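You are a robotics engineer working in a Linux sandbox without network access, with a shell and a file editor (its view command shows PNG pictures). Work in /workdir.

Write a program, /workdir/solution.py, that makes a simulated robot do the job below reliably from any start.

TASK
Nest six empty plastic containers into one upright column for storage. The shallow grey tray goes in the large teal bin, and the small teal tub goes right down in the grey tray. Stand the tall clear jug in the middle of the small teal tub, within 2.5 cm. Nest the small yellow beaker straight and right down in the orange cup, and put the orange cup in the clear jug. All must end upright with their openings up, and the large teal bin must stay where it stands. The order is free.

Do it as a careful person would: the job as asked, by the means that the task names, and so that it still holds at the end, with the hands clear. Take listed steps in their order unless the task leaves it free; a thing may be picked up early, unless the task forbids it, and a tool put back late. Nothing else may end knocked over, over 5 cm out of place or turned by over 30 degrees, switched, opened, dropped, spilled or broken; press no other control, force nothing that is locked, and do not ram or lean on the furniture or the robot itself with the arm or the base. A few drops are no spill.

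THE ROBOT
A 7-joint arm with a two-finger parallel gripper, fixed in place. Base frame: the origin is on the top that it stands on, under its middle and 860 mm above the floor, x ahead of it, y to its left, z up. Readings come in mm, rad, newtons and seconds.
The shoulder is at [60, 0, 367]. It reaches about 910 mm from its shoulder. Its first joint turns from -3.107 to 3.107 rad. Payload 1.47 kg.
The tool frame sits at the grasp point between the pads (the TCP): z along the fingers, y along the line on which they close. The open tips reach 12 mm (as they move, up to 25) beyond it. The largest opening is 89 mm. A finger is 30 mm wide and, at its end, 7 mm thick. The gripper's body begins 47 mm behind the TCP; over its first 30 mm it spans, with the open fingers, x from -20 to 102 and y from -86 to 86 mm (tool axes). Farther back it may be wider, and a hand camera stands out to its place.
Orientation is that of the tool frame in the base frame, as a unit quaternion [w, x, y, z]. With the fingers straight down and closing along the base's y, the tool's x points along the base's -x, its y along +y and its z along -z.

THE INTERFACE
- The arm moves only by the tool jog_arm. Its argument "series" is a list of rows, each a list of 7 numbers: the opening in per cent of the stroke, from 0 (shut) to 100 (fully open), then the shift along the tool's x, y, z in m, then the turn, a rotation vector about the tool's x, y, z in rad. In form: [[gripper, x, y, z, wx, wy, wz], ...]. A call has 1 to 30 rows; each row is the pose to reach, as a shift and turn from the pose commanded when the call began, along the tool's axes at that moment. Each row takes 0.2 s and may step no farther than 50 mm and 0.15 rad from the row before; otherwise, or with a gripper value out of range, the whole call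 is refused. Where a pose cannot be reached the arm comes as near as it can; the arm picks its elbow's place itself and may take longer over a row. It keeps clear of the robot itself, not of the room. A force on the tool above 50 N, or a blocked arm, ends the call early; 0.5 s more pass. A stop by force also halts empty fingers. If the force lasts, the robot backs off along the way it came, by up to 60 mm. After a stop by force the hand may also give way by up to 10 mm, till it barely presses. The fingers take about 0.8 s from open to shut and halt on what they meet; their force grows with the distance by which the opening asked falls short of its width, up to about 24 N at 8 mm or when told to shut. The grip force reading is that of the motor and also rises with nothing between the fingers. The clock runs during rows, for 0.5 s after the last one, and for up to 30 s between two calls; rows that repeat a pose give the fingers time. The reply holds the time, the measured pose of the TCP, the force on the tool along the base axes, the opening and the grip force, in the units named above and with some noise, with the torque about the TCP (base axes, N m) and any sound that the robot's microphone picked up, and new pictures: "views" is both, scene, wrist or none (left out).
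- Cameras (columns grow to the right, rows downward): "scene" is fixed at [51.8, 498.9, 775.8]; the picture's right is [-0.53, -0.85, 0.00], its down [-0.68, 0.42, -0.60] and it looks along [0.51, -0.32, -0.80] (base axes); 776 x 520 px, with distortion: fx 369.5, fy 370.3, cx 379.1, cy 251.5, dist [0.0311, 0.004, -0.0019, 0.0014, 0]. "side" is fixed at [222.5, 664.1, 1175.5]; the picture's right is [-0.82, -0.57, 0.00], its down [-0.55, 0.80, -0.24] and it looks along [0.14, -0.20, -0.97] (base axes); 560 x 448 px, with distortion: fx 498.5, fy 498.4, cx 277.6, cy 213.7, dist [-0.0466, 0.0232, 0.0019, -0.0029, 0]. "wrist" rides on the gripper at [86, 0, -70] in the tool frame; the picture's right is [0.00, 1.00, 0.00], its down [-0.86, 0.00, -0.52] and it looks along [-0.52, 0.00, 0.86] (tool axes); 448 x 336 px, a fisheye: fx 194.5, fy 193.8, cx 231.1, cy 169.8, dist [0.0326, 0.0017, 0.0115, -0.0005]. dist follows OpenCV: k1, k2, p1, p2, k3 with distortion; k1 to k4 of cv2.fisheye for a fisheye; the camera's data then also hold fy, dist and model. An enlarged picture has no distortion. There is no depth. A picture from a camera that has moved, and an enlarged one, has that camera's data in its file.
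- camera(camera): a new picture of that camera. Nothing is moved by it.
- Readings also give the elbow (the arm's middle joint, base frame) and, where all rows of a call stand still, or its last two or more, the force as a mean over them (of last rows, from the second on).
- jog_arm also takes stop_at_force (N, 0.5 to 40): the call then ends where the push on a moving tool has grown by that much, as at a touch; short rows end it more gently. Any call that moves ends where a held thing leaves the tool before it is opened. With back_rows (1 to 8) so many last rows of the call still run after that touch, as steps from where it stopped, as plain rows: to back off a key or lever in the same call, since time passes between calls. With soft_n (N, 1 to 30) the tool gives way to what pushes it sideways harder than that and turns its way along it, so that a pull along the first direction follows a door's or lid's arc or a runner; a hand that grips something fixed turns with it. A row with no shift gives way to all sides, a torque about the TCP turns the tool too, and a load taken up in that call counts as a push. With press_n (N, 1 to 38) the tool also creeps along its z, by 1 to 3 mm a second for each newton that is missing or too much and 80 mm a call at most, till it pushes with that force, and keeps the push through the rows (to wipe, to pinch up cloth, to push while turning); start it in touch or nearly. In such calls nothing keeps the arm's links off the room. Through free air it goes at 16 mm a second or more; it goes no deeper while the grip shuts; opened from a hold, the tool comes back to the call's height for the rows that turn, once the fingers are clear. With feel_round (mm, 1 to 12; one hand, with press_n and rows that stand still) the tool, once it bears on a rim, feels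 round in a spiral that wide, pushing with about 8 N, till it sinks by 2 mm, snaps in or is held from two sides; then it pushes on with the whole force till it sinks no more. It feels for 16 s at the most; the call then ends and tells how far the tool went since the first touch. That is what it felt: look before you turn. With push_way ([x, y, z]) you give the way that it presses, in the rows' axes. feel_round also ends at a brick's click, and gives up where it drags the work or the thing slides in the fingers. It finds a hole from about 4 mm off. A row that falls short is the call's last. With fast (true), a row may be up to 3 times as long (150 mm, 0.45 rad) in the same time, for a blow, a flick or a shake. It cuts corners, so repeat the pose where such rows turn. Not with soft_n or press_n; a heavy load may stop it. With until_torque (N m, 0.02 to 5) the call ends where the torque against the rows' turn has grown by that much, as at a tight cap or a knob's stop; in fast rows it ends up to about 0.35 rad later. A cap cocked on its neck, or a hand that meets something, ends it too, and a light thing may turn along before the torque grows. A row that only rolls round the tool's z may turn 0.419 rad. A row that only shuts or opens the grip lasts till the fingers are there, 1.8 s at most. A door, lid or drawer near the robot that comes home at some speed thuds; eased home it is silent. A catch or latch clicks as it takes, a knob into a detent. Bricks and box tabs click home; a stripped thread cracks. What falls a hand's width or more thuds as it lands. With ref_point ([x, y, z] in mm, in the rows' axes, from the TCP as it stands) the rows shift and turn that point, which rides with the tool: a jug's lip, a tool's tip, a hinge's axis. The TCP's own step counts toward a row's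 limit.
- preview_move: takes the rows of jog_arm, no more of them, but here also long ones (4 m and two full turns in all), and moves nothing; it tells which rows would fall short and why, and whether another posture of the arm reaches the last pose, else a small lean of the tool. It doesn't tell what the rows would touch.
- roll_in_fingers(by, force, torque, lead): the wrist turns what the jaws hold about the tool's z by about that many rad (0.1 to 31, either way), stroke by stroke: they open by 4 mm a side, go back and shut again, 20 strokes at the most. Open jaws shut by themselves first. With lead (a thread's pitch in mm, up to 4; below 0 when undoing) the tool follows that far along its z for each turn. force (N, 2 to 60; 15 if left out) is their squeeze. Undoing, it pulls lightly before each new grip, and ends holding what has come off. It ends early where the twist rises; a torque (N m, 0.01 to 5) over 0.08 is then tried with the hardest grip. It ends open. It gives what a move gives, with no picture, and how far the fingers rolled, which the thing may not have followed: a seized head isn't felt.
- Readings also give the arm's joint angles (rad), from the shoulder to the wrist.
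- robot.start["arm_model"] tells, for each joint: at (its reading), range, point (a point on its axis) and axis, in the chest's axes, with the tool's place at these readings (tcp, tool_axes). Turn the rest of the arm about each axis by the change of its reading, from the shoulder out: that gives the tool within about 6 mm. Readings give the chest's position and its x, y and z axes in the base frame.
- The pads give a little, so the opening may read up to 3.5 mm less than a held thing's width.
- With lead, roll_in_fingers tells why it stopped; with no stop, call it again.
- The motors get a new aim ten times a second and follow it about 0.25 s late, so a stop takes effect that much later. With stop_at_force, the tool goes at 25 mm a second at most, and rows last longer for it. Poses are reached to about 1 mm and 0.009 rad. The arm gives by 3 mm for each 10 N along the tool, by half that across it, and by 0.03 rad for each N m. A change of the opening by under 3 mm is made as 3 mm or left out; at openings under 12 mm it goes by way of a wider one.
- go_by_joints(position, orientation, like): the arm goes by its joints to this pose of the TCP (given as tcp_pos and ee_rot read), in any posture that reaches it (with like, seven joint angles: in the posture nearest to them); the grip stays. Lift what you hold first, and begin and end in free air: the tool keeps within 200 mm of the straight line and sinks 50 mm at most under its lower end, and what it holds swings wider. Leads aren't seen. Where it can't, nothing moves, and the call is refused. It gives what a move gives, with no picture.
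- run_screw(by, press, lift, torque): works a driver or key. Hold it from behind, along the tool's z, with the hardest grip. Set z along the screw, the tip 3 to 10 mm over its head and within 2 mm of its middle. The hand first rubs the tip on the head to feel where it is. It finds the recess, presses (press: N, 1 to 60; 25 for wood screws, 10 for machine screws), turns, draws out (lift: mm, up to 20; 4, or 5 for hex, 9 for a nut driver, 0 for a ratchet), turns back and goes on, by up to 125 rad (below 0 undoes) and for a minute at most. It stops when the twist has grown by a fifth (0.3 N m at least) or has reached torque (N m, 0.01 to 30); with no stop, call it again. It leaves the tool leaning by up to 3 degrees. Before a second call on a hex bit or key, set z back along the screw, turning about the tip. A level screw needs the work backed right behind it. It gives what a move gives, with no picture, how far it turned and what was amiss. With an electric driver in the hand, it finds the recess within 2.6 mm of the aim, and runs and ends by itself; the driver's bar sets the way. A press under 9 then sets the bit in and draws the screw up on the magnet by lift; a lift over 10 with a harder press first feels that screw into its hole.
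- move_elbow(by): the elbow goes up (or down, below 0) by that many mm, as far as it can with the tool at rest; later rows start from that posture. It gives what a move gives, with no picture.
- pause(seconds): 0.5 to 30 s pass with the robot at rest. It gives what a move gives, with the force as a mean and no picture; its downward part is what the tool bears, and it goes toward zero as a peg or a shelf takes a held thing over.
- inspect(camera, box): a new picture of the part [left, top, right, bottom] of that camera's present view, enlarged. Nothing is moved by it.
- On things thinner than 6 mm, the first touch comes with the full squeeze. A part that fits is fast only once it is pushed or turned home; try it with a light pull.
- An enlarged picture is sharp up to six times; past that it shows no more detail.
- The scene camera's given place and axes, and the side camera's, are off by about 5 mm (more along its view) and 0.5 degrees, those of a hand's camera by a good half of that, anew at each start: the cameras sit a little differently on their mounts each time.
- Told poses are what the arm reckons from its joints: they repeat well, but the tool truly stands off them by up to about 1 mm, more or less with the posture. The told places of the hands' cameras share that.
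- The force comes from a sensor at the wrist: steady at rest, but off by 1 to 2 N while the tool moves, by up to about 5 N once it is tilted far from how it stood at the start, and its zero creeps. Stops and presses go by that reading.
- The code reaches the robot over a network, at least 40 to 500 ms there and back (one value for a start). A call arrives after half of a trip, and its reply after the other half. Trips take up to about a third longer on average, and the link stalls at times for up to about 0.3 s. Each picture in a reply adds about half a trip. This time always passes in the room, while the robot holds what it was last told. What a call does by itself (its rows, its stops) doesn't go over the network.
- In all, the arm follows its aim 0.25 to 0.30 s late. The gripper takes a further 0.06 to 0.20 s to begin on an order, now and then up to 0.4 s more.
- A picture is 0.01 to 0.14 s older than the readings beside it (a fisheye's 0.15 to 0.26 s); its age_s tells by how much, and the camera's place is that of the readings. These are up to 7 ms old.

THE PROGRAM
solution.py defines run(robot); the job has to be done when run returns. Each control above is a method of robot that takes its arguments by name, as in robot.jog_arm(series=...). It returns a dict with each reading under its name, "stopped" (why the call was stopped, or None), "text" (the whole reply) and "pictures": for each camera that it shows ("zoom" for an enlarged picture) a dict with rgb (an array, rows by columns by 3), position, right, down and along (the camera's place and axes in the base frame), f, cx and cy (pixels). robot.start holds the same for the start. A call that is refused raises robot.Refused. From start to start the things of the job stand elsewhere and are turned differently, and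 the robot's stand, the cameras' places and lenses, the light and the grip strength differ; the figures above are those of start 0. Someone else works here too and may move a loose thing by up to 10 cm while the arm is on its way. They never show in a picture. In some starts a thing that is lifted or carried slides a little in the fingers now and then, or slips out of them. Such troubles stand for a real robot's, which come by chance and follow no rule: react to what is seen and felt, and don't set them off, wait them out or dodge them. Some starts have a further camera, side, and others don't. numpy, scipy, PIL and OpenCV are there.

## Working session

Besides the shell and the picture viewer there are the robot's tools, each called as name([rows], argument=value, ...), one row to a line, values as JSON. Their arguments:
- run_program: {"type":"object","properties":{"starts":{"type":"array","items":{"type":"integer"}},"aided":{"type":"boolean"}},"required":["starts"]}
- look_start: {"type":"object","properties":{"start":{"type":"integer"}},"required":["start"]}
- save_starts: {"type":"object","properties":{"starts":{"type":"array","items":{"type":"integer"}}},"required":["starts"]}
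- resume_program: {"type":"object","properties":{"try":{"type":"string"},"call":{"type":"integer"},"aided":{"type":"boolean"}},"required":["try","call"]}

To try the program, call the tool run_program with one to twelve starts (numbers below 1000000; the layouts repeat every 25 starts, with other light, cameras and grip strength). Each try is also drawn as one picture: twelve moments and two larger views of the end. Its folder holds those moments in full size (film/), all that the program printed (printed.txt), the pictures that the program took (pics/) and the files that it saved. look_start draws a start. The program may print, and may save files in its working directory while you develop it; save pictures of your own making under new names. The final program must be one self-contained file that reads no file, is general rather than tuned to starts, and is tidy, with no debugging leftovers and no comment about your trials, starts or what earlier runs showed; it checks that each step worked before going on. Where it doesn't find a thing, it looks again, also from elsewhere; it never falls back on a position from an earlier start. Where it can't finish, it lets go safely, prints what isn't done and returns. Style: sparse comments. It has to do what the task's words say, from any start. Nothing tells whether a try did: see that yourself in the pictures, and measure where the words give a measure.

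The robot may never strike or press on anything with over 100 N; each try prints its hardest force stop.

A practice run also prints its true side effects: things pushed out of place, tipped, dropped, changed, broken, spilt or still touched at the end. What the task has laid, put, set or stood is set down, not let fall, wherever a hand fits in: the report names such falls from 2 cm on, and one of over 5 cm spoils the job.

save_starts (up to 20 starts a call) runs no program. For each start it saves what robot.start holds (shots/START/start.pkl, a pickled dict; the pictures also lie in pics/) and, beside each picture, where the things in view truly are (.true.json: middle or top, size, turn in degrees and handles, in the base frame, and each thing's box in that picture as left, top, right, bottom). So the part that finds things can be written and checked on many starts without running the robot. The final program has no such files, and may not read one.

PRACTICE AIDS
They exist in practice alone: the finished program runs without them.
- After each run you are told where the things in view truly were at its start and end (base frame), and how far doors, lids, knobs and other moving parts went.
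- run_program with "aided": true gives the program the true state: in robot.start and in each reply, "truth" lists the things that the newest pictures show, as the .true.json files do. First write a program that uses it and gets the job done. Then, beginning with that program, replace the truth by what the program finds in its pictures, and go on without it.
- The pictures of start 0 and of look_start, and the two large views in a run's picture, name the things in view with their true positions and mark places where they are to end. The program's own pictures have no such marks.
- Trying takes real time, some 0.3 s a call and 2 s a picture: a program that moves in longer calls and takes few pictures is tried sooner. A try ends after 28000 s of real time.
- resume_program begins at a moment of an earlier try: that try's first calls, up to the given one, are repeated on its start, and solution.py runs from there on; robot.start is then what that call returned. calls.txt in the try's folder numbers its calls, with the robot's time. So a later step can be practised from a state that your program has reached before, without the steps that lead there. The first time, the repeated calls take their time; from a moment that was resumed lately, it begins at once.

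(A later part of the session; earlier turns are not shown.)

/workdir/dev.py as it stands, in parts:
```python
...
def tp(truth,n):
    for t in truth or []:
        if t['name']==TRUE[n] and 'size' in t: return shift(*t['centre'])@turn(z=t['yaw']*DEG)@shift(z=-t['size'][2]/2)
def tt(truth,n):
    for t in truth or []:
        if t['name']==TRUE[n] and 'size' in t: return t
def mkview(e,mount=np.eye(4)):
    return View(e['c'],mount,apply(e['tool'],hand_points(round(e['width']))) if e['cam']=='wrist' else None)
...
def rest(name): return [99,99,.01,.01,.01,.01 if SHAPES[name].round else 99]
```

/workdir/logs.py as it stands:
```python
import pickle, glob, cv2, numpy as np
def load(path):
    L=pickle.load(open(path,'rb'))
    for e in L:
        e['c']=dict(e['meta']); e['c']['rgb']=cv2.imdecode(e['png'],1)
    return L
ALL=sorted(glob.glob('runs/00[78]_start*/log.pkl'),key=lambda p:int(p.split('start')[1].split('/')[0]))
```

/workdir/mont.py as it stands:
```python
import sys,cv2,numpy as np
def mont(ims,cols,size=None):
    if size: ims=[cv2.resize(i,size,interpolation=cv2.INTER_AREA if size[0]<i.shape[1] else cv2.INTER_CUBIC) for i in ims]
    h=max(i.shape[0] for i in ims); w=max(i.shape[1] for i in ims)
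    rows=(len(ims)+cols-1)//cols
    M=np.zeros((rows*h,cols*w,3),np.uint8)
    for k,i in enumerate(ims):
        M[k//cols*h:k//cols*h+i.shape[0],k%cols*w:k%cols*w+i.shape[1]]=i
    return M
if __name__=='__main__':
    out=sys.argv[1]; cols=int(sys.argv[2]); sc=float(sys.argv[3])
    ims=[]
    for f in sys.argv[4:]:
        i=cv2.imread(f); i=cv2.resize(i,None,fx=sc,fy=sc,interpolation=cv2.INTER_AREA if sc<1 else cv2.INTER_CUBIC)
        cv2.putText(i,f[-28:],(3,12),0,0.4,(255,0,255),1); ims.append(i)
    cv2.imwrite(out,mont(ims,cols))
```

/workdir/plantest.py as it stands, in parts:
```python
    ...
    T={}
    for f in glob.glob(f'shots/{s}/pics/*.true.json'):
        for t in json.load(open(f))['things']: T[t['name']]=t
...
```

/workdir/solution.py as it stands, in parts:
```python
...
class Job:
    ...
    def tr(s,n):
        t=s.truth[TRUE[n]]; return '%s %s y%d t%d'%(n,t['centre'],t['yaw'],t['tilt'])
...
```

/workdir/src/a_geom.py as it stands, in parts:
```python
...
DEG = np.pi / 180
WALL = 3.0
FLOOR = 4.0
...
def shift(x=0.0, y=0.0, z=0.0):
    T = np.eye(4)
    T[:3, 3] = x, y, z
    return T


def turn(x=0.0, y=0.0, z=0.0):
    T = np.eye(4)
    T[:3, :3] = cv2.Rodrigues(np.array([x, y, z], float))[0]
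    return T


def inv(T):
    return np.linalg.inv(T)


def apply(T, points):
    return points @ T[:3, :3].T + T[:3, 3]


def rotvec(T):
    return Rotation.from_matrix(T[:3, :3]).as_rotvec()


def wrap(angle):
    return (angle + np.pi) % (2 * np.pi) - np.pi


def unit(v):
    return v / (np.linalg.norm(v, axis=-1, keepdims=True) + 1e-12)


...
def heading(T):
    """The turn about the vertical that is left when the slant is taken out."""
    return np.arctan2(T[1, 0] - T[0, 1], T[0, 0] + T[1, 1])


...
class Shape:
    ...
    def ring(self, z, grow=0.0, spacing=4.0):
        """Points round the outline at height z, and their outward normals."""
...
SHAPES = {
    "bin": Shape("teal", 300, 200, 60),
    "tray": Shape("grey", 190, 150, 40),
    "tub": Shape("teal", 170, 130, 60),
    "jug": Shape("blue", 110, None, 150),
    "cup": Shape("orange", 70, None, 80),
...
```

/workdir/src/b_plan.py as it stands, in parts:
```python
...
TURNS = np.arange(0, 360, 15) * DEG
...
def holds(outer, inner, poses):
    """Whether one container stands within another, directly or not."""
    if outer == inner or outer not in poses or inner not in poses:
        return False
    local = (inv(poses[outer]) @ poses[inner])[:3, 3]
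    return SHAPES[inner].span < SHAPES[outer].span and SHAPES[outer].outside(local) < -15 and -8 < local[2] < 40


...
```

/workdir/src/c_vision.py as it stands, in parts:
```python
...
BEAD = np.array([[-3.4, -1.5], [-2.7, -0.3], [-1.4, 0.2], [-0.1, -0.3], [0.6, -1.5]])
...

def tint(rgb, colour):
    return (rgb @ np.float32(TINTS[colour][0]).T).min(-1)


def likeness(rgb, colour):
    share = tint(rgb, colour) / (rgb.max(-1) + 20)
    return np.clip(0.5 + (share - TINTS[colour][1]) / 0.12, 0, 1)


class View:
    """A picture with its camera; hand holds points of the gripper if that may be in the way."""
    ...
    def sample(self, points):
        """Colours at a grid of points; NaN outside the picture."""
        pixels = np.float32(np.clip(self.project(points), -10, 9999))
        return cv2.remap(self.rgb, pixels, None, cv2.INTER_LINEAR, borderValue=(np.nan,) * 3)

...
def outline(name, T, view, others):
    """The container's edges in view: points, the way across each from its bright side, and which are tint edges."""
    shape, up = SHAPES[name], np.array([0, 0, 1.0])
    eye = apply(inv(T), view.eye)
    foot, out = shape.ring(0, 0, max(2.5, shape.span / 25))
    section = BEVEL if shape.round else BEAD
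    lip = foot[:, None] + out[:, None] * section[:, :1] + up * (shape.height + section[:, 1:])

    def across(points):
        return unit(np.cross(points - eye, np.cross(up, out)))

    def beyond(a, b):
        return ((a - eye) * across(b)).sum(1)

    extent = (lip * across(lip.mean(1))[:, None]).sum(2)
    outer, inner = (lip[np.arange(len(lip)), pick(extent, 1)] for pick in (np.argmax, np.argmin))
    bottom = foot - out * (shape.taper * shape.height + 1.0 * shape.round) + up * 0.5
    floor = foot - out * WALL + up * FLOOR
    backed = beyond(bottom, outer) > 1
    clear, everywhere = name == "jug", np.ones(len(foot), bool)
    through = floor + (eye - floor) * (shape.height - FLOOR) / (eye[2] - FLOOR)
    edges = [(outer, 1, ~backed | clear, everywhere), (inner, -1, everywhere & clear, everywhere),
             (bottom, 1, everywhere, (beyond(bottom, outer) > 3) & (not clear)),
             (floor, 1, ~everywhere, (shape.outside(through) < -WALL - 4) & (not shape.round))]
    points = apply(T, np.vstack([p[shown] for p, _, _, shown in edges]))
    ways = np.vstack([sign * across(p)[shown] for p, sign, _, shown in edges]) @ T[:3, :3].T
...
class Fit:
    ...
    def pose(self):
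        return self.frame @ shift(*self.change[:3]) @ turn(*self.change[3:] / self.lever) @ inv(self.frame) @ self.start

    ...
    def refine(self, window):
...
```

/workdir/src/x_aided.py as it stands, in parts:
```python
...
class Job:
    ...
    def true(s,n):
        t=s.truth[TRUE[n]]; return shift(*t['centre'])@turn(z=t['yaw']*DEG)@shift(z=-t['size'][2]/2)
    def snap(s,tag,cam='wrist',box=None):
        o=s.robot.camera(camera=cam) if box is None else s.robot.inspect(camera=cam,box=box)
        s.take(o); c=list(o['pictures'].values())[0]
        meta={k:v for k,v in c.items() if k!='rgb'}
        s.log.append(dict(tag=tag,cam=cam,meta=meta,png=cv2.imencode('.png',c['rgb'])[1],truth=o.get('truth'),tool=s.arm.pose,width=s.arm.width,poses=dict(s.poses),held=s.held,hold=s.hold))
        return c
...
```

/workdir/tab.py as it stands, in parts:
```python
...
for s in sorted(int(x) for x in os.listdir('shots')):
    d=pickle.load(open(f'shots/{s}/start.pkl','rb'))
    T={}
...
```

```bash
cd /workdir && cat > t_mount.py <<'EOF'
from dev import *
def solve_mount(L,mount,tags=('look','hover')):
    N=np.diag([1/9.]*3+[1/1.]*3)*1e-3; g=np.zeros(6); rows=[]
    for i,e in enumerate(L):
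        w=e['tag'].split()
        if w[0] not in tags: continue
        name=w[1]; T=tp(e['truth'],name)
        if T is None or tt(e['truth'],name)['tilt']>1: continue
        others={n:P for n,P in e['poses'].items() if n!=name}
        if e['tag']=='look tub' and holds('tub','jug',e['poses']): continue
        v=mkview(e,mount); sl=rest(name); sl[2]=3
        f=Fit(name,T,[v],others,T,sl,5); f.refine(1.2)
        _,pts,ways,slopes,wt,miss=f.matches[0]
        r=miss+slopes@f.change   # offset of the measured edge from the true-pose edge
        loc=apply(inv(v.pose),pts); wy=ways@v.pose[:3,:3]
        J=-np.hstack([wy,np.cross(loc,wy)/200])
        # marginalise the truth rounding
        Jo=slopes[:,[0,1,2,5]]; W=wt/wt.sum()*50
        A=np.hstack([J,Jo]); H=A.T@(W[:,None]*A); b=A.T@(W*r); H[6:,6:]+=np.diag([2,2,2,1.])
        K=H[:6,6:]@np.linalg.inv(H[6:,6:]); N+=H[:6,:6]-K@H[6:,:6]; g+=b[:6]-K@b[6:]
        rows.append((name,w[0],f))
    d=np.linalg.solve(N,g)
    return mount@shift(*d[:3])@turn(*d[3:]/200),rows
if __name__=='__main__':
    M={}; S={}
    for p in ALL:
        L=load(p); m=np.eye(4)
        for k in range(3): m,rows=solve_mount(L,m)
        M[p]=m; print(p[5:17],m[:3,3].round(1),(rotvec(m)/DEG).round(2),'rms',np.sqrt(np.mean([f.change[:3]**2 for _,_,f in rows],0)).round(2))
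        for n,t,f in rows: S.setdefault((n,t),[]).append((f.change[2],f.support))
    pickle.dump(M,open('mounts.pkl','wb'))
    for k,v in S.items(): print(k,'dz %.2f sd %.2f support %.2f min %.2f'%(np.mean(v,0)[0],np.std(v,0)[0],np.mean(v,0)[1],np.min(v,0)[1]))
EOF
python3 t_mount.py
```

```text
008_start0/l [ 1.1 -2.5  6.7] [-0.06 -0.04 -0.44] rms [0.52 0.58 2.98]
007_start1/l [ 1.1 -1.3  4.5] [-0.06  0.19 -0.12] rms [0.87 0.62 3.23]
008_start2/l [-1.3 -2.5  3.6] [-0.23  0.03 -0.25] rms [0.92 0.49 3.  ]
008_start3/l [0.  0.6 5.3] [-0.08  0.04 -0.3 ] rms [0.74 0.84 3.  ]
008_start4/l [-3.3 -2.6  3.6] [-0.17 -0.01 -0.27] rms [0.78 0.56 2.94]
008_start5/l [ 4.4 -2.6  0.8] [-0.25 -0.31 -0.13] rms [0.59 0.6  3.09]
007_start6/l [-2.7 -3.6 -1. ] [-0.25  0.1  -0.38] rms [0.51 0.58 3.1 ]
008_start7/l [-1.8 -1.4  9.8] [-0.06  0.48  0.3 ] rms [0.93 0.62 2.61]
008_start8/l [ 1.9 -2.9  6.9] [ 0.13 -0.21 -0.02] rms [0.71 0.47 3.08]
008_start9/l [ 0.4 -3.3  2.9] [-0.03  0.07 -0.15] rms [0.51 0.43 3.09]
008_start10/ [0.9 0.4 4.6] [-0.35 -0.08  0.33] rms [0.49 0.59 3.  ]
008_start13/ [ 1.3 -2.2  2.4] [ 0.04 -0.09 -0.27] rms [0.68 0.86 3.13]
('cup', 'look') dz 2.94 sd 0.47 support 0.99 min 0.93
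('beaker', 'look') dz 3.82 sd 0.49 support 0.99 min 0.89
('beaker', 'hover') dz 0.71 sd 0.51 support 0.81 min 0.76
('jug', 'look') dz 4.48 sd 0.63 support 1.00 min 1.00
('cup', 'hover') dz -0.21 sd 0.43 support 0.80 min 0.63
('bin', 'look') dz -3.59 sd 0.57 support 0.98 min 0.94
('tray', 'look') dz -2.47 sd 0.71 support 0.95 min 0.79
('tray', 'hover') dz -1.14 sd 0.73 support 0.85 min 0.69
('tub', 'look') dz -2.99 sd 0.58 support 0.94 min 0.85
('tub', 'hover') dz -2.30 sd 0.51 support 0.84 min 0.75
('jug', 'hover') dz 1.40 sd 0.43 support 0.78 min 0.72
```

```bash
cd /workdir && cat > t_geom.py <<'EOF'
from dev import *
import scipy.sparse as sp, scipy.sparse.linalg as sl_
M=pickle.load(open('mounts.pkl','rb'))
idx={}
def ix(k): return idx.setdefault(k,len(idx))
rows=[];cols=[];vals=[];rhs=[];n=0; cnt={}; base={}; stre={}
def prior(k,w):
    global n
    rows.append([n]);cols.append([ix(k)]);vals.append([w]);rhs.append([0]);n+=1
for p in ALL:
    L=load(p)
    for i,e in enumerate(L):
        w=e['tag'].split()
        if w[0] not in('look','hover','left','open') or e['cam']!='wrist': continue
        name=w[1]; T=tp(e['truth'],name)
        if T is None or tt(e['truth'],name)['tilt']>0: continue
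        if w[0] in('left','open') and name in('cup','beaker'): continue
        others={n_:P for n_,P in e['poses'].items() if n_!=name}
        if w[0] in('left','open'): others={n_:tp(e['truth'],n_) for n_ in SHAPES if n_!=name and tp(e['truth'],n_) is not None}
        if e['tag']=='look tub' and holds('tub','jug',e['poses']): continue
        v=mkview(e,M[p]); s=rest(name); s[2]=3
        f=Fit(name,T,[v],others,T,s,5); f.refine(1.5)
        if not f.matches: continue
        _,pts,ways,slopes,wt,miss=f.matches[0]; kinds=f.kinds
        r=miss+slopes@f.change
        loc=apply(inv(v.pose),pts); wy=ways@v.pose[:3,:3]
        J=-np.hstack([wy,np.cross(loc,wy)/200]); Jo=slopes[:,[0,1,2,5]]; W=np.sqrt(wt/wt.sum()*100)
        lw=ways@f.pose[:3,:3]; lp=apply(inv(f.pose),pts); sh=SHAPES[name]
        if sh.round: nrm=unit(lp*[1,1,0])
        else:
            q=np.abs(lp[:,:2])-sh.half; ax=q.argmax(1); nrm=np.zeros_like(lp); nrm[np.arange(len(lp)),ax]=np.sign(lp[np.arange(len(lp)),ax])
        phi=np.degrees(np.arctan2(lw[:,2],(lw*nrm).sum(1)))%360
        grow=(np.linalg.norm(lp[:,:2],axis=1)-sh.corner) if sh.round else q.max(1)
        h0=grow*(lw*nrm).sum(1)+(lp[:,2]-np.where(kinds<2,sh.height,0))*lw[:,2]
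        cls={'cup':'cup','beaker':'bea','jug':'jug'}.get(name,name[:3])
        for j in range(len(pts)):
            if W[j]<1e-3: continue
            k=(cls,int(kinds[j]),int((phi[j]+7.5)//15*15%360)); cnt[k]=cnt.get(k,0)+W[j]**2; base[k]=base.get(k,0)+W[j]**2*h0[j]
            c=[ix((p,a)) for a in range(6)]+[ix((p,i,a)) for a in range(4)]+[ix(k)]
            rows.append([n]*11);cols.append(c);vals.append(W[j]*np.r_[J[j],Jo[j],1]);rhs.append([W[j]*r[j]]);n+=1
        for a in range(4): prior((p,i,a),1.5)
    for a in range(6): prior((p,a),0.02)
for k in cnt: prior(k,0.05)
A=sp.csr_matrix((np.concatenate(vals),(np.concatenate(rows),np.concatenate(cols)))); b=np.concatenate(rhs)
x=sl_.spsolve((A.T@A).tocsc(),A.T@b)
for p in ALL:
    d=np.array([x[idx[(p,a)]] for a in range(6)]); M[p]=M[p]@shift(*d[:3])@turn(*d[3:]/200); print(p[5:17],M[p][:3,3].round(1),(rotvec(M[p])/DEG).round(2))
pickle.dump(M,open('mounts.pkl','wb'))
for c in('cup','bea','jug','bin','tra','tub'):
    for kd in range(4):
        ks=sorted([k for k in cnt if k[:2]==(c,kd) and cnt[k]>4],key=lambda k:(k[2]+90)%360)
        if ks: print(c,['outer','inner','bottom','floor'][kd],' '.join('%d:%.1f(%+.1f)'%(k[2],base[k]/cnt[k]+x[idx[k]],x[idx[k]]) for k in ks))
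EOF
python3 t_geom.py
```

```text
008_start0/l [ 0.1 -1.7  5.4] [-0.02  0.17 -0.32]
007_start1/l [ 2.1 -0.5  2.8] [ 0.01  0.05 -0.22]
008_start2/l [-1.5 -1.4  1.6] [-0.16  0.13 -0.26]
008_start3/l [0.8 1.5 3.4] [-0.04 -0.04 -0.45]
008_start4/l [-2.9 -2.3  2.7] [-0.19 -0.09 -0.24]
008_start5/l [ 3.6 -2.3 -0.5] [-0.27 -0.13 -0.23]
007_start6/l [-2.3 -3.1 -2.3] [-0.25  0.02 -0.42]
008_start7/l [-1.7 -0.6  8.2] [-0.02  0.45  0.28]
008_start8/l [ 1.8 -2.3  5.8] [ 0.17 -0.15 -0.03]
008_start9/l [ 0.1 -2.3  1.1] [ 0.01  0.12 -0.06]
008_start10/ [1.5 1.1 3.3] [-0.33 -0.21  0.35]
008_start13/ [ 0.6 -1.2  0.6] [ 0.08  0.09 -0.23]
cup outer 330:4.3(+0.1) 345:4.0(+0.3) 0:2.7(+1.0) 15:2.3(+1.2) 30:1.0(+1.8) 45:-0.3(+1.0)
cup inner 150:1.0(-0.8) 165:1.4(-0.7) 180:2.2(-0.3) 195:2.5(-0.2) 210:2.6(-0.0) 225:2.5(+0.0)
cup bottom 345:-4.4(+0.8)
bea outer 315:4.7(-0.6) 330:4.2(-0.3) 345:3.8(+0.3) 0:2.9(+0.8) 15:2.1(+1.3) 30:0.9(+1.6) 45:-0.4(+0.8) 60:-0.5(+0.4)
bea inner 135:1.1(-0.1) 150:1.6(-0.1) 165:1.8(-0.3) 180:2.1(-0.4) 195:2.4(-0.3) 210:2.4(-0.3) 225:2.4(-0.2) 240:2.9(-0.5)
bea bottom 330:-3.4(+0.9) 345:-4.4(+0.2)
jug outer 330:4.6(-0.0) 345:4.1(+0.6) 0:3.4(+1.2) 15:2.1(+1.4) 30:1.4(+2.0) 45:0.5(+1.8) 60:-0.8(-0.1)
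jug inner 135:-0.2(-1.5) 150:-0.2(-1.9) 165:0.3(-1.9) 180:0.4(-2.1) 195:0.9(-1.8) 210:1.8(-0.9) 225:2.5(-0.1)
bin outer 15:-0.4(-0.7) 30:-1.3(-1.3)
bin inner 195:3.2(-0.4)
bin floor 15:-3.0(-1.0)
tra outer 330:0.6(-0.8) 345:0.4(-0.6) 0:0.0(-0.6) 15:-0.2(-0.4) 30:-0.4(-0.3) 45:-0.4(-0.1) 60:-0.3(-0.0) 75:-0.3(-0.1)
tra inner 135:1.9(-0.0) 150:2.2(-0.3) 165:3.0(-0.1) 180:3.4(-0.0) 195:3.4(-0.3) 210:3.5(-0.2) 225:3.6(+0.1) 240:3.0(-0.0) 255:3.3(+0.8)
tra bottom 0:-0.9(-0.9)
tra floor 15:-3.1(-1.2) 30:-1.0(-0.3) 45:0.9(+0.3) 60:2.6(+0.8)
tub outer 345:0.8(-0.2) 0:0.7(+0.1) 15:-0.4(-0.6) 45:-0.9(-0.7) 60:-0.7(-0.4)
tub inner 165:2.4(-0.5) 180:2.9(-0.5) 195:3.2(-0.4) 210:4.1(+0.4) 225:3.8(+0.4) 240:3.2(+0.3)
tub bottom 0:-1.7(-1.6)
tub floor 0:-4.4(-1.8) 15:-3.3(-1.3) 30:-0.5(-0.2) 45:0.8(+0.1)
```

```bash
cd /workdir && python3 - <<'EOF'
s=open('src/c_vision.py').read()
a=s.index("BEAD = "); b=s.index("\n\n\ndef tint")
s=s[:a]+'''BEAD = np.array([[-3.2, -1.7], [-2.7, -0.5], [-1.6, 0.0], [-0.5, -0.5], [0.0, -1.7]])
BEVEL = np.array([[-2.1, -1.3], [-1.3, 0.1], [3.1, -3.6]])
LIPS = {"cup": BEVEL, "beaker": BEVEL, "jug": np.array([[0.0, -3.6], [-0.2, -0.3], [3.3, -3.5]])}'''+s[b:]
s=s.replace("section = BEVEL if shape.round else BEAD","section = LIPS.get(name, BEAD)")
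s=s.replace("(shape.taper * shape.height + 1.0 * shape.round) + up * 0.5","(shape.taper * shape.height + 0.6) + up * 0.5")
s=s.replace("floor = foot - out * WALL + up * FLOOR","floor = foot - out * 4.4 + up * 5.5")
open('src/c_vision.py','w').write(s)
EOF
python3 t_geom.py | tail -22 | cut -c1-170 && python3 t_geom.py | head -12; python3 t_mount.py | tail -23
```

```text
008_start9/l [ 0.2 -2.1  1.1] [ 0.05  0.11 -0.07]
008_start10/ [1.5 1.2 3.3] [-0.32 -0.22  0.35]
008_start13/ [ 0.5 -1.1  0.5] [ 0.09  0.11 -0.21]
cup outer 330:4.1(-0.2) 345:3.9(-0.2) 0:2.7(-0.1) 15:2.4(-0.0) 30:1.1(+0.2) 45:0.2(+0.3)
cup inner 150:1.2(-0.2) 165:1.5(-0.1) 180:2.3(+0.1) 195:2.4(+0.1) 210:2.6(+0.1) 225:2.5(+0.0)
cup bottom 345:-4.6(+0.1)
bea outer 315:4.3(-0.5) 330:4.0(-0.4) 345:3.7(-0.2) 0:2.8(-0.1) 15:2.2(+0.0) 30:1.0(+0.1) 45:-0.1(+0.2) 60:-0.4(+0.2)
bea inner 135:1.3(+0.3) 150:1.7(+0.5) 165:1.9(+0.2) 180:2.2(+0.1) 195:2.4(+0.1) 210:2.4(-0.0) 225:2.3(-0.1) 240:2.6(+0.4)
bea bottom 330:-3.6(+0.2)
jug outer 330:4.2(-0.4) 345:3.9(-0.2) 0:3.4(+0.0) 15:2.1(-0.1) 30:1.6(+0.4) 45:0.8(+0.8)
jug inner 135:0.2(+0.2) 150:-0.1(-0.1) 165:0.2(+0.1) 180:0.4(+0.1) 195:0.8(-0.1) 210:1.7(-0.0) 225:2.5(+0.1)
bin outer 15:-0.4(-0.0) 30:-1.1(-0.5)
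bin inner 195:3.1(-0.4)
bin floor 15:-3.1(-0.0)
tra outer 330:0.4(-0.7) 345:0.1(-0.3) 0:0.0(+0.0) 15:-0.2(+0.3) 30:-0.4(+0.3) 45:-0.3(+0.4) 60:-0.3(+0.4) 75:0.0(+0.5)
tra inner 135:2.0(+0.2) 150:2.5(+0.2) 165:3.1(+0.3) 180:3.3(+0.1) 195:3.3(-0.2) 210:3.3(-0.3) 225:3.4(-0.0) 240:2.9(-0.2) 255:3.0(+0.4)
tra bottom 0:-1.2(-0.6)
tra floor 0:-4.7(-0.8) 15:-3.2(-0.2) 30:-1.1(+0.2) 45:1.1(+0.4) 60:3.0(+0.6)
tub outer 345:0.6(+0.2) 0:0.6(+0.6) 15:-0.4(+0.1) 30:-0.6(+0.1) 45:-0.9(-0.2) 60:-0.7(-0.1)
tub inner 165:2.4(-0.3) 180:2.8(-0.3) 195:3.1(-0.4) 210:3.8(+0.3) 225:3.7(+0.3) 240:3.1(+0.0)
tub bottom 0:-1.7(-1.1)
tub floor 0:-4.4(-0.5) 15:-3.4(-0.3) 30:-0.5(+0.2) 45:0.9(+0.2) 60:2.4(+0.7)
008_start0/l [ 0.2 -1.6  5.4] [-0.01  0.16 -0.32]
007_start1/l [ 1.9 -0.3  2.7] [ 0.01  0.08 -0.2 ]
008_start2/l [-1.6 -1.3  1.5] [-0.16  0.13 -0.25]
008_start3/l [0.8 1.6 3.3] [-0.04 -0.05 -0.43]
008_start4/l [-2.8 -2.2  2.6] [-0.19 -0.11 -0.26]
008_start5/l [ 3.8 -2.2 -0.5] [-0.26 -0.14 -0.24]
007_start6/l [-2.3 -2.8 -2.4] [-0.22  0.02 -0.43]
008_start7/l [-1.6 -0.5  8.2] [-0.    0.44  0.26]
008_start8/l [ 1.8 -2.1  5.7] [ 0.18 -0.15 -0.01]
008_start9/l [ 0.2 -2.   1.1] [ 0.05  0.11 -0.07]
008_start10/ [1.5 1.2 3.3] [-0.32 -0.22  0.35]
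008_start13/ [ 0.5 -1.1  0.5] [ 0.09  0.11 -0.21]
008_start0/l [ 0.2 -1.7  5.5] [-0.    0.2  -0.44] rms [0.39 0.45 0.51]
007_start1/l [ 1.4 -0.3  2.8] [ 0.02  0.14 -0.15] rms [0.68 0.69 0.47]
008_start2/l [-1.9 -1.5  1.5] [-0.19  0.2  -0.23] rms [0.48 0.46 0.4 ]
008_start3/l [1.1 1.5 3.4] [-0.04 -0.2  -0.37] rms [0.55 0.64 0.5 ]
008_start4/l [-3.2 -2.5  2.8] [-0.23 -0.03 -0.26] rms [0.53 0.48 0.56]
008_start5/l [ 4.4 -2.2 -0.5] [-0.26 -0.27 -0.2 ] rms [0.49 0.62 0.51]
007_start6/l [-2.2 -3.1 -2.3] [-0.25  0.01 -0.42] rms [0.3  0.31 0.46]
008_start7/l [-1.9 -0.6  8.1] [-0.03  0.51  0.29] rms [0.6  0.65 1.14]
008_start8/l [ 1.6 -2.3  5.8] [ 0.16 -0.11  0.  ] rms [0.59 0.36 0.4 ]
008_start9/l [ 0.3 -2.3  1.1] [ 0.02  0.11 -0.15] rms [0.34 0.37 0.44]
008_start10/ [1.7 1.1 3.3] [-0.34 -0.24  0.29] rms [0.4  0.45 0.53]
008_start13/ [ 0.9 -1.2  0.5] [ 0.07  0.05 -0.26] rms [0.59 0.54 0.39]
('cup', 'look') dz -0.44 sd 0.39 support 0.99 min 0.93
('beaker', 'look') dz -0.52 sd 0.30 support 0.99 min 0.89
('beaker', 'hover') dz -0.04 sd 0.45 support 0.82 min 0.76
('jug', 'look') dz -0.13 sd 0.52 support 1.00 min 1.00
('cup', 'hover') dz -0.04 sd 0.27 support 0.85 min 0.68
('bin', 'look') dz 0.13 sd 0.40 support 0.99 min 0.95
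('tray', 'look') dz 0.48 sd 0.53 support 0.98 min 0.88
('tray', 'hover') dz 0.57 sd 0.53 support 0.86 min 0.68
('tub', 'look') dz 0.33 sd 0.32 support 0.99 min 0.95
('tub', 'hover') dz -0.35 sd 0.33 support 0.85 min 0.77
('jug', 'hover') dz -0.20 sd 0.25 support 0.81 min 0.74
```

```bash
cd /workdir
cat >> src/c_vision.py <<'EOF'


def rim_edges(name, level, view, floor, corner, cell):
    """For each of 24 directions, a map of edges that face that way in the plane of the container's rim."""
    shape = SHAPES[name]
    rgb = view.sample(floor + [0, 0, level + shape.height - 2])
    seen = cv2.erode(np.uint8(np.isfinite(rgb[..., 0])), np.ones((7, 7), np.uint8))
    rgb = cv2.GaussianBlur(np.nan_to_num(rgb), (0, 0), 0.7)
    alike = cv2.dilate(likeness(rgb, shape.colour), np.ones((3, 3), np.uint8))
    gx, gy = (-cv2.Sobel(tint(rgb, shape.colour), cv2.CV_32F, k, 1 - k) / 4 / (rgb.max(-1) + 40) for k in (1, 0))
    size = np.hypot(gx, gy) + 1e-6
    merit = seen * alike * size / (size + 0.1)
    maps = [merit * np.maximum((gx * np.cos(a) + gy * np.sin(a)) / size, 0) ** 4 for a in TURNS]
    return np.float32([cv2.dilate(np.float32(m), np.ones((3, 3), np.uint8)) for m in maps])


def candidates(name, views, level=0.0, count=4, centre=(500, 0), reach=(500, 900), cell=3.0):
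    """The likeliest upright poses of a container that stands at this level, best first."""
    shape = SHAPES[name]
    corner = np.array(centre) - reach
    xs, ys = (np.arange(corner[k], centre[k] + reach[k], cell) for k in (0, 1))
    floor = np.dstack([*np.meshgrid(xs, ys), np.zeros((len(ys), len(xs)))])
    maps = sum(rim_edges(name, level, view, floor, corner, cell) for view in views)
    pad = int(shape.span / cell) + 3
    maps = np.pad([cv2.GaussianBlur(m, (0, 0), 1) for m in maps], ((0, 0), (pad, pad), (pad, pad)))
    points, normals = shape.ring(0, 3 if shape.round else 0, shape.span / 7)
    yaws = [0] if shape.round else np.arange(0, 180, 4) * DEG
    scores = np.zeros((len(yaws), len(ys), len(xs)), np.float32)
    for score, yaw in zip(scores, yaws):
        ways = np.rint((np.arctan2(normals[:, 1], normals[:, 0]) + yaw) / TURNS[1]).astype(int) % len(TURNS)
        for way, (i, j, _) in zip(ways, np.rint(apply(turn(z=yaw), points) / cell).astype(int) + pad):
            score += maps[way, j:j + len(ys), i:i + len(xs)] / len(points)
    best, found = scores.max(0), []
    for _ in range(count):
        j, i = np.unravel_index(best.argmax(), best.shape)
        found.append((best[j, i], shift(xs[i], ys[j], level) @ turn(z=yaws[scores[:, j, i].argmax()])))
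        cv2.circle(best, (int(i), int(j)), int(25 / cell), -1, -1)
    return found
EOF
cat > t_coarse.py <<'EOF'
from dev import *
def judge(tag,views,truths):
    out=tag
    for n in SHAPES:
        c=candidates(n,views); T=truths[n]
        ok=[np.linalg.norm((P-T)[:2,3])<16 and (SHAPES[n].round or abs(wrap(2*(heading(P)-heading(T))))<12*DEG) for s,P in c]
        k=ok.index(True) if any(ok) else -1
        other=max(s for (s,P),o in zip(c,ok) if not o)
        out+=' | %s %s %.2f/%.2f'%(n[:3],'#%d'%k if k else '  ',c[k][0] if k>=0 else 0,other)
    print(out,flush=True)
mode=sys.argv[1]
t0=time.time()
if mode=='survey':
    for p in ALL:
        L=load(p); tr={}
        for e in L[:3]:
            for n in SHAPES:
                if tp(e['truth'],n) is not None: tr[n]=tp(e['truth'],n)
        judge(p[9:16],[mkview(e) for e in L[:2]],tr)
else:
    for s in range(0,40):
        st=pickle.load(open(f'shots/{s}/start.pkl','rb')); tr={}
        for f in glob.glob(f'shots/{s}/pics/*.true.json'):
            th=json.load(open(f))['things']
            for n in SHAPES:
                if tp(th,n) is not None: tr[n]=tp(th,n)
        judge('%2d'%s,[View(st['pictures'][k]) for k in mode.split(',')],tr)
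print(time.time()-t0)
EOF
python3 t_coarse.py survey; python3 t_coarse.py scene,wrist
```

```text
start0/ | bin    0.78/0.49 | tra #2 0.49/0.71 | tub    1.13/0.70 | jug #2 0.22/0.24 | cup    1.05/0.34 | bea    0.84/0.28
start1/ | bin    0.87/0.54 | tra #2 0.48/0.74 | tub    1.29/0.73 | jug    0.45/0.28 | cup    1.04/0.37 | bea    0.80/0.32
start2/ | bin    0.87/0.54 | tra #1 0.55/0.82 | tub    1.25/0.75 | jug    0.57/0.33 | cup    1.09/0.28 | bea    0.94/0.29
start3/ | bin    0.79/0.44 | tra #-1 0.00/0.71 | tub    1.16/0.70 | jug    0.52/0.34 | cup    0.95/0.35 | bea    0.69/0.23
start4/ | bin    0.94/0.56 | tra #-1 0.00/0.72 | tub    1.16/0.82 | jug #-1 0.00/0.11 | cup    1.15/0.27 | bea    0.93/0.22
start5/ | bin    0.81/0.47 | tra #1 0.48/0.77 | tub    1.16/0.67 | jug    0.50/0.19 | cup    1.08/0.26 | bea    0.99/0.22
start6/ | bin    0.78/0.48 | tra #1 0.50/0.87 | tub    1.30/0.77 | jug    0.45/0.34 | cup    0.81/0.36 | bea    0.47/0.23
start7/ | bin    0.87/0.54 | tra #3 0.46/0.68 | tub    1.13/0.76 | jug    0.31/0.26 | cup    0.96/0.43 | bea    0.81/0.25
start8/ | bin    0.94/0.55 | tra #1 0.50/0.76 | tub    1.21/0.78 | jug    0.64/0.40 | cup    1.15/0.28 | bea    0.95/0.28
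start9/ | bin    0.76/0.49 | tra #-1 0.00/0.77 | tub    1.17/0.71 | jug    0.40/0.28 | cup    1.08/0.28 | bea    0.82/0.27
start10 | bin    0.80/0.51 | tra #2 0.47/0.88 | tub    1.33/0.78 | jug    0.50/0.37 | cup    1.04/0.35 | bea    0.43/0.21
start13 | bin    0.88/0.54 | tra #-1 0.00/0.78 | tub    1.32/0.73 | jug #-1 0.00/0.21 | cup    1.00/0.37 | bea    0.84/0.23
21.980916500091553
 0 | bin    1.17/0.77 | tra    0.86/0.63 | tub    1.16/0.69 | jug    0.49/0.16 | cup    1.06/0.34 | bea    1.04/0.26
 1 | bin #1 0.47/0.49 | tra    0.78/0.67 | tub    1.00/0.80 | jug    0.55/0.27 | cup    1.04/0.29 | bea    1.03/0.27
 2 | bin    1.24/0.72 | tra    0.94/0.84 | tub    1.28/0.76 | jug    0.84/0.30 | cup    1.11/0.40 | bea    1.17/0.20
 3 | bin    0.67/0.55 | tra #1 0.57/0.64 | tub    1.05/0.70 | jug    0.64/0.29 | cup    0.96/0.38 | bea    1.07/0.32
 4 | bin    1.29/0.82 | tra    0.82/0.64 | tub    1.35/0.80 | jug    0.47/0.20 | cup    1.12/0.41 | bea    1.12/0.28
 5 | bin    0.87/0.55 | tra    0.79/0.66 | tub    0.98/0.68 | jug    0.43/0.21 | cup    0.76/0.40 | bea    0.65/0.27
 6 | bin    0.84/0.56 | tra    0.66/0.66 | tub    1.19/0.86 | jug    0.50/0.25 | cup    0.92/0.41 | bea    0.96/0.34
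 7 | bin #1 0.72/0.86 | tra    0.79/0.67 | tub    1.30/0.80 | jug    0.64/0.48 | cup    1.13/0.34 | bea    0.98/0.39
 8 | bin    1.16/0.87 | tra    0.87/0.69 | tub    1.05/0.73 | jug    0.62/0.37 | cup    0.84/0.44 | bea    0.83/0.35
 9 | bin    0.87/0.57 | tra #2 0.48/0.71 | tub    0.95/0.62 | jug    0.47/0.23 | cup    0.91/0.31 | bea    0.92/0.27
10 | bin #-1 0.00/0.83 | tra #1 0.75/0.81 | tub    1.29/0.74 | jug    0.67/0.31 | cup    1.07/0.42 | bea    1.08/0.32
11 | bin    0.70/0.54 | tra #1 0.77/0.80 | tub    1.26/0.77 | jug    0.56/0.38 | cup    1.20/0.25 | bea    1.06/0.48
12 | bin    0.81/0.51 | tra #-1 0.00/0.55 | tub    1.04/0.80 | jug    0.46/0.23 | cup    0.87/0.36 | bea    0.86/0.28
13 | bin    0.64/0.39 | tra    0.47/0.36 | tub    0.83/0.52 | jug    0.32/0.15 | cup    0.90/0.34 | bea    0.77/0.29
14 | bin    0.86/0.56 | tra #3 0.46/0.54 | tub    1.07/0.73 | jug    0.49/0.20 | cup    0.95/0.36 | bea    1.09/0.30
15 | bin    0.70/0.50 | tra    0.99/0.75 | tub    1.29/0.75 | jug    0.64/0.23 | cup    1.06/0.34 | bea    0.97/0.27
16 | bin    0.79/0.58 | tra    0.65/0.62 | tub    1.22/0.64 | jug #-1 0.00/0.29 | cup    1.01/0.36 | bea    0.94/0.26
17 | bin    0.93/0.92 | tra #-1 0.00/0.78 | tub    0.93/0.76 | jug    0.30/0.29 | cup    0.84/0.38 | bea    0.76/0.27
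18 | bin    1.16/0.70 | tra    0.72/0.57 | tub    1.18/0.69 | jug    0.81/0.31 | cup    0.89/0.26 | bea    1.01/0.23
19 | bin #3 0.45/0.81 | tra #-1 0.00/0.55 | tub    0.84/0.67 | jug #2 0.21/0.33 | cup    0.87/0.36 | bea    0.74/0.27
20 | bin    0.93/0.54 | tra    0.68/0.60 | tub    1.20/0.77 | jug    0.55/0.25 | cup    0.96/0.31 | bea    0.85/0.30
21 | bin    1.22/0.76 | tra    0.84/0.74 | tub    1.22/0.74 | jug    0.22/0.11 | cup    0.89/0.41 | bea    1.06/0.31
22 | bin    0.89/0.59 | tra    0.94/0.69 | tub    1.37/0.84 | jug    0.65/0.33 | cup    1.08/0.27 | bea    0.97/0.37
23 | bin #1 0.50/0.67 | tra    0.78/0.67 | tub    1.18/0.70 | jug    0.54/0.33 | cup    1.10/0.41 | bea    1.06/0.23
24 | bin    0.86/0.55 | tra    0.59/0.55 | tub    1.05/0.67 | jug    0.55/0.21 | cup    0.91/0.39 | bea    1.02/0.28
25 | bin    0.85/0.65 | tra #1 0.65/0.80 | tub    1.19/0.71 | jug    0.29/0.19 | cup    0.86/0.41 | bea    0.54/0.39
26 | bin    0.96/0.54 | tra    0.71/0.60 | tub    1.07/0.76 | jug    0.49/0.20 | cup    0.96/0.37 | bea    0.99/0.34
27 | bin    0.90/0.81 | tra #1 0.74/0.75 | tub    1.09/0.76 | jug    0.50/0.17 | cup    0.91/0.41 | bea    0.80/0.26
28 | bin    0.75/0.51 | tra #1 0.43/0.45 | tub    0.80/0.69 | jug    0.43/0.26 | cup    0.89/0.32 | bea    0.81/0.33
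29 | bin    0.99/0.60 | tra    0.75/0.60 | tub    1.08/0.70 | jug    0.24/0.13 | cup    0.93/0.40 | bea    1.06/0.33
30 | bin    0.90/0.74 | tra    0.70/0.57 | tub    1.20/0.73 | jug    0.36/0.27 | cup    0.63/0.51 | bea    0.72/0.25
31 | bin    0.64/0.55 | tra #1 0.47/0.64 | tub    0.97/0.69 | jug    0.27/0.24 | cup    0.93/0.36 | bea    0.91/0.27
32 | bin #1 0.60/0.93 | tra #1 0.63/0.65 | tub    1.34/0.79 | jug    0.54/0.34 | cup    1.09/0.32 | bea    0.98/0.24
33 | bin    1.00/0.78 | tra    0.77/0.67 | tub    1.17/0.72 | jug    0.42/0.22 | cup    0.96/0.39 | bea    0.94/0.31
34 | bin    0.83/0.58 | tra #1 0.57/0.64 | tub    1.04/0.77 | jug    0.44/0.25 | cup    0.90/0.35 | bea    0.79/0.35
35 | bin    0.83/0.54 | tra    0.61/0.56 | tub    1.11/0.76 | jug    0.55/0.24 | cup    0.97/0.36 | bea    0.73/0.29
36 | bin    0.88/0.57 | tra    0.84/0.75 | tub    1.18/0.68 | jug #1 0.33/0.36 | cup    0.94/0.36 | bea    0.77/0.29
37 | bin    0.79/0.52 | tra #-1 0.00/0.45 | tub    1.05/0.73 | jug    0.51/0.30 | cup    0.87/0.35 | bea    1.01/0.27
38 | bin    0.88/0.52 | tra    0.50/0.45 | tub    0.93/0.61 | jug    0.35/0.19 | cup    0.95/0.33 | bea    0.87/0.27
39 | bin #-1 0.00/0.59 | tra #-1 0.00/0.80 | tub    1.08/0.82 | jug    0.44/0.26 | cup    1.03/0.33 | bea #2 0.23/0.54
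65.03964042663574
```

```bash
cd /workdir && python3 - <<'EOF'
from dev import *
ims=[]
for k in (0,4,6,11):
    L=load(ALL[k]); e=L[1]; rgb=cv2.GaussianBlur(np.float32(e['c']['rgb']),(0,0),.6)
    ims.append(e['c']['rgb'][...,::-1])
    for c in('grey','blue'):
        if c=='grey': ims.append(cv2.cvtColor(np.uint8(255*likeness(rgb,c)),cv2.COLOR_GRAY2BGR))
        sh=tint(rgb,c)/(rgb.max(-1)+20)
        ims.append(cv2.cvtColor(np.uint8(np.clip(128+400*sh,0,255)),cv2.COLOR_GRAY2BGR))
cv2.imwrite('v/a.png',mont(ims,4))
EOF
```

```text
(no output)
```

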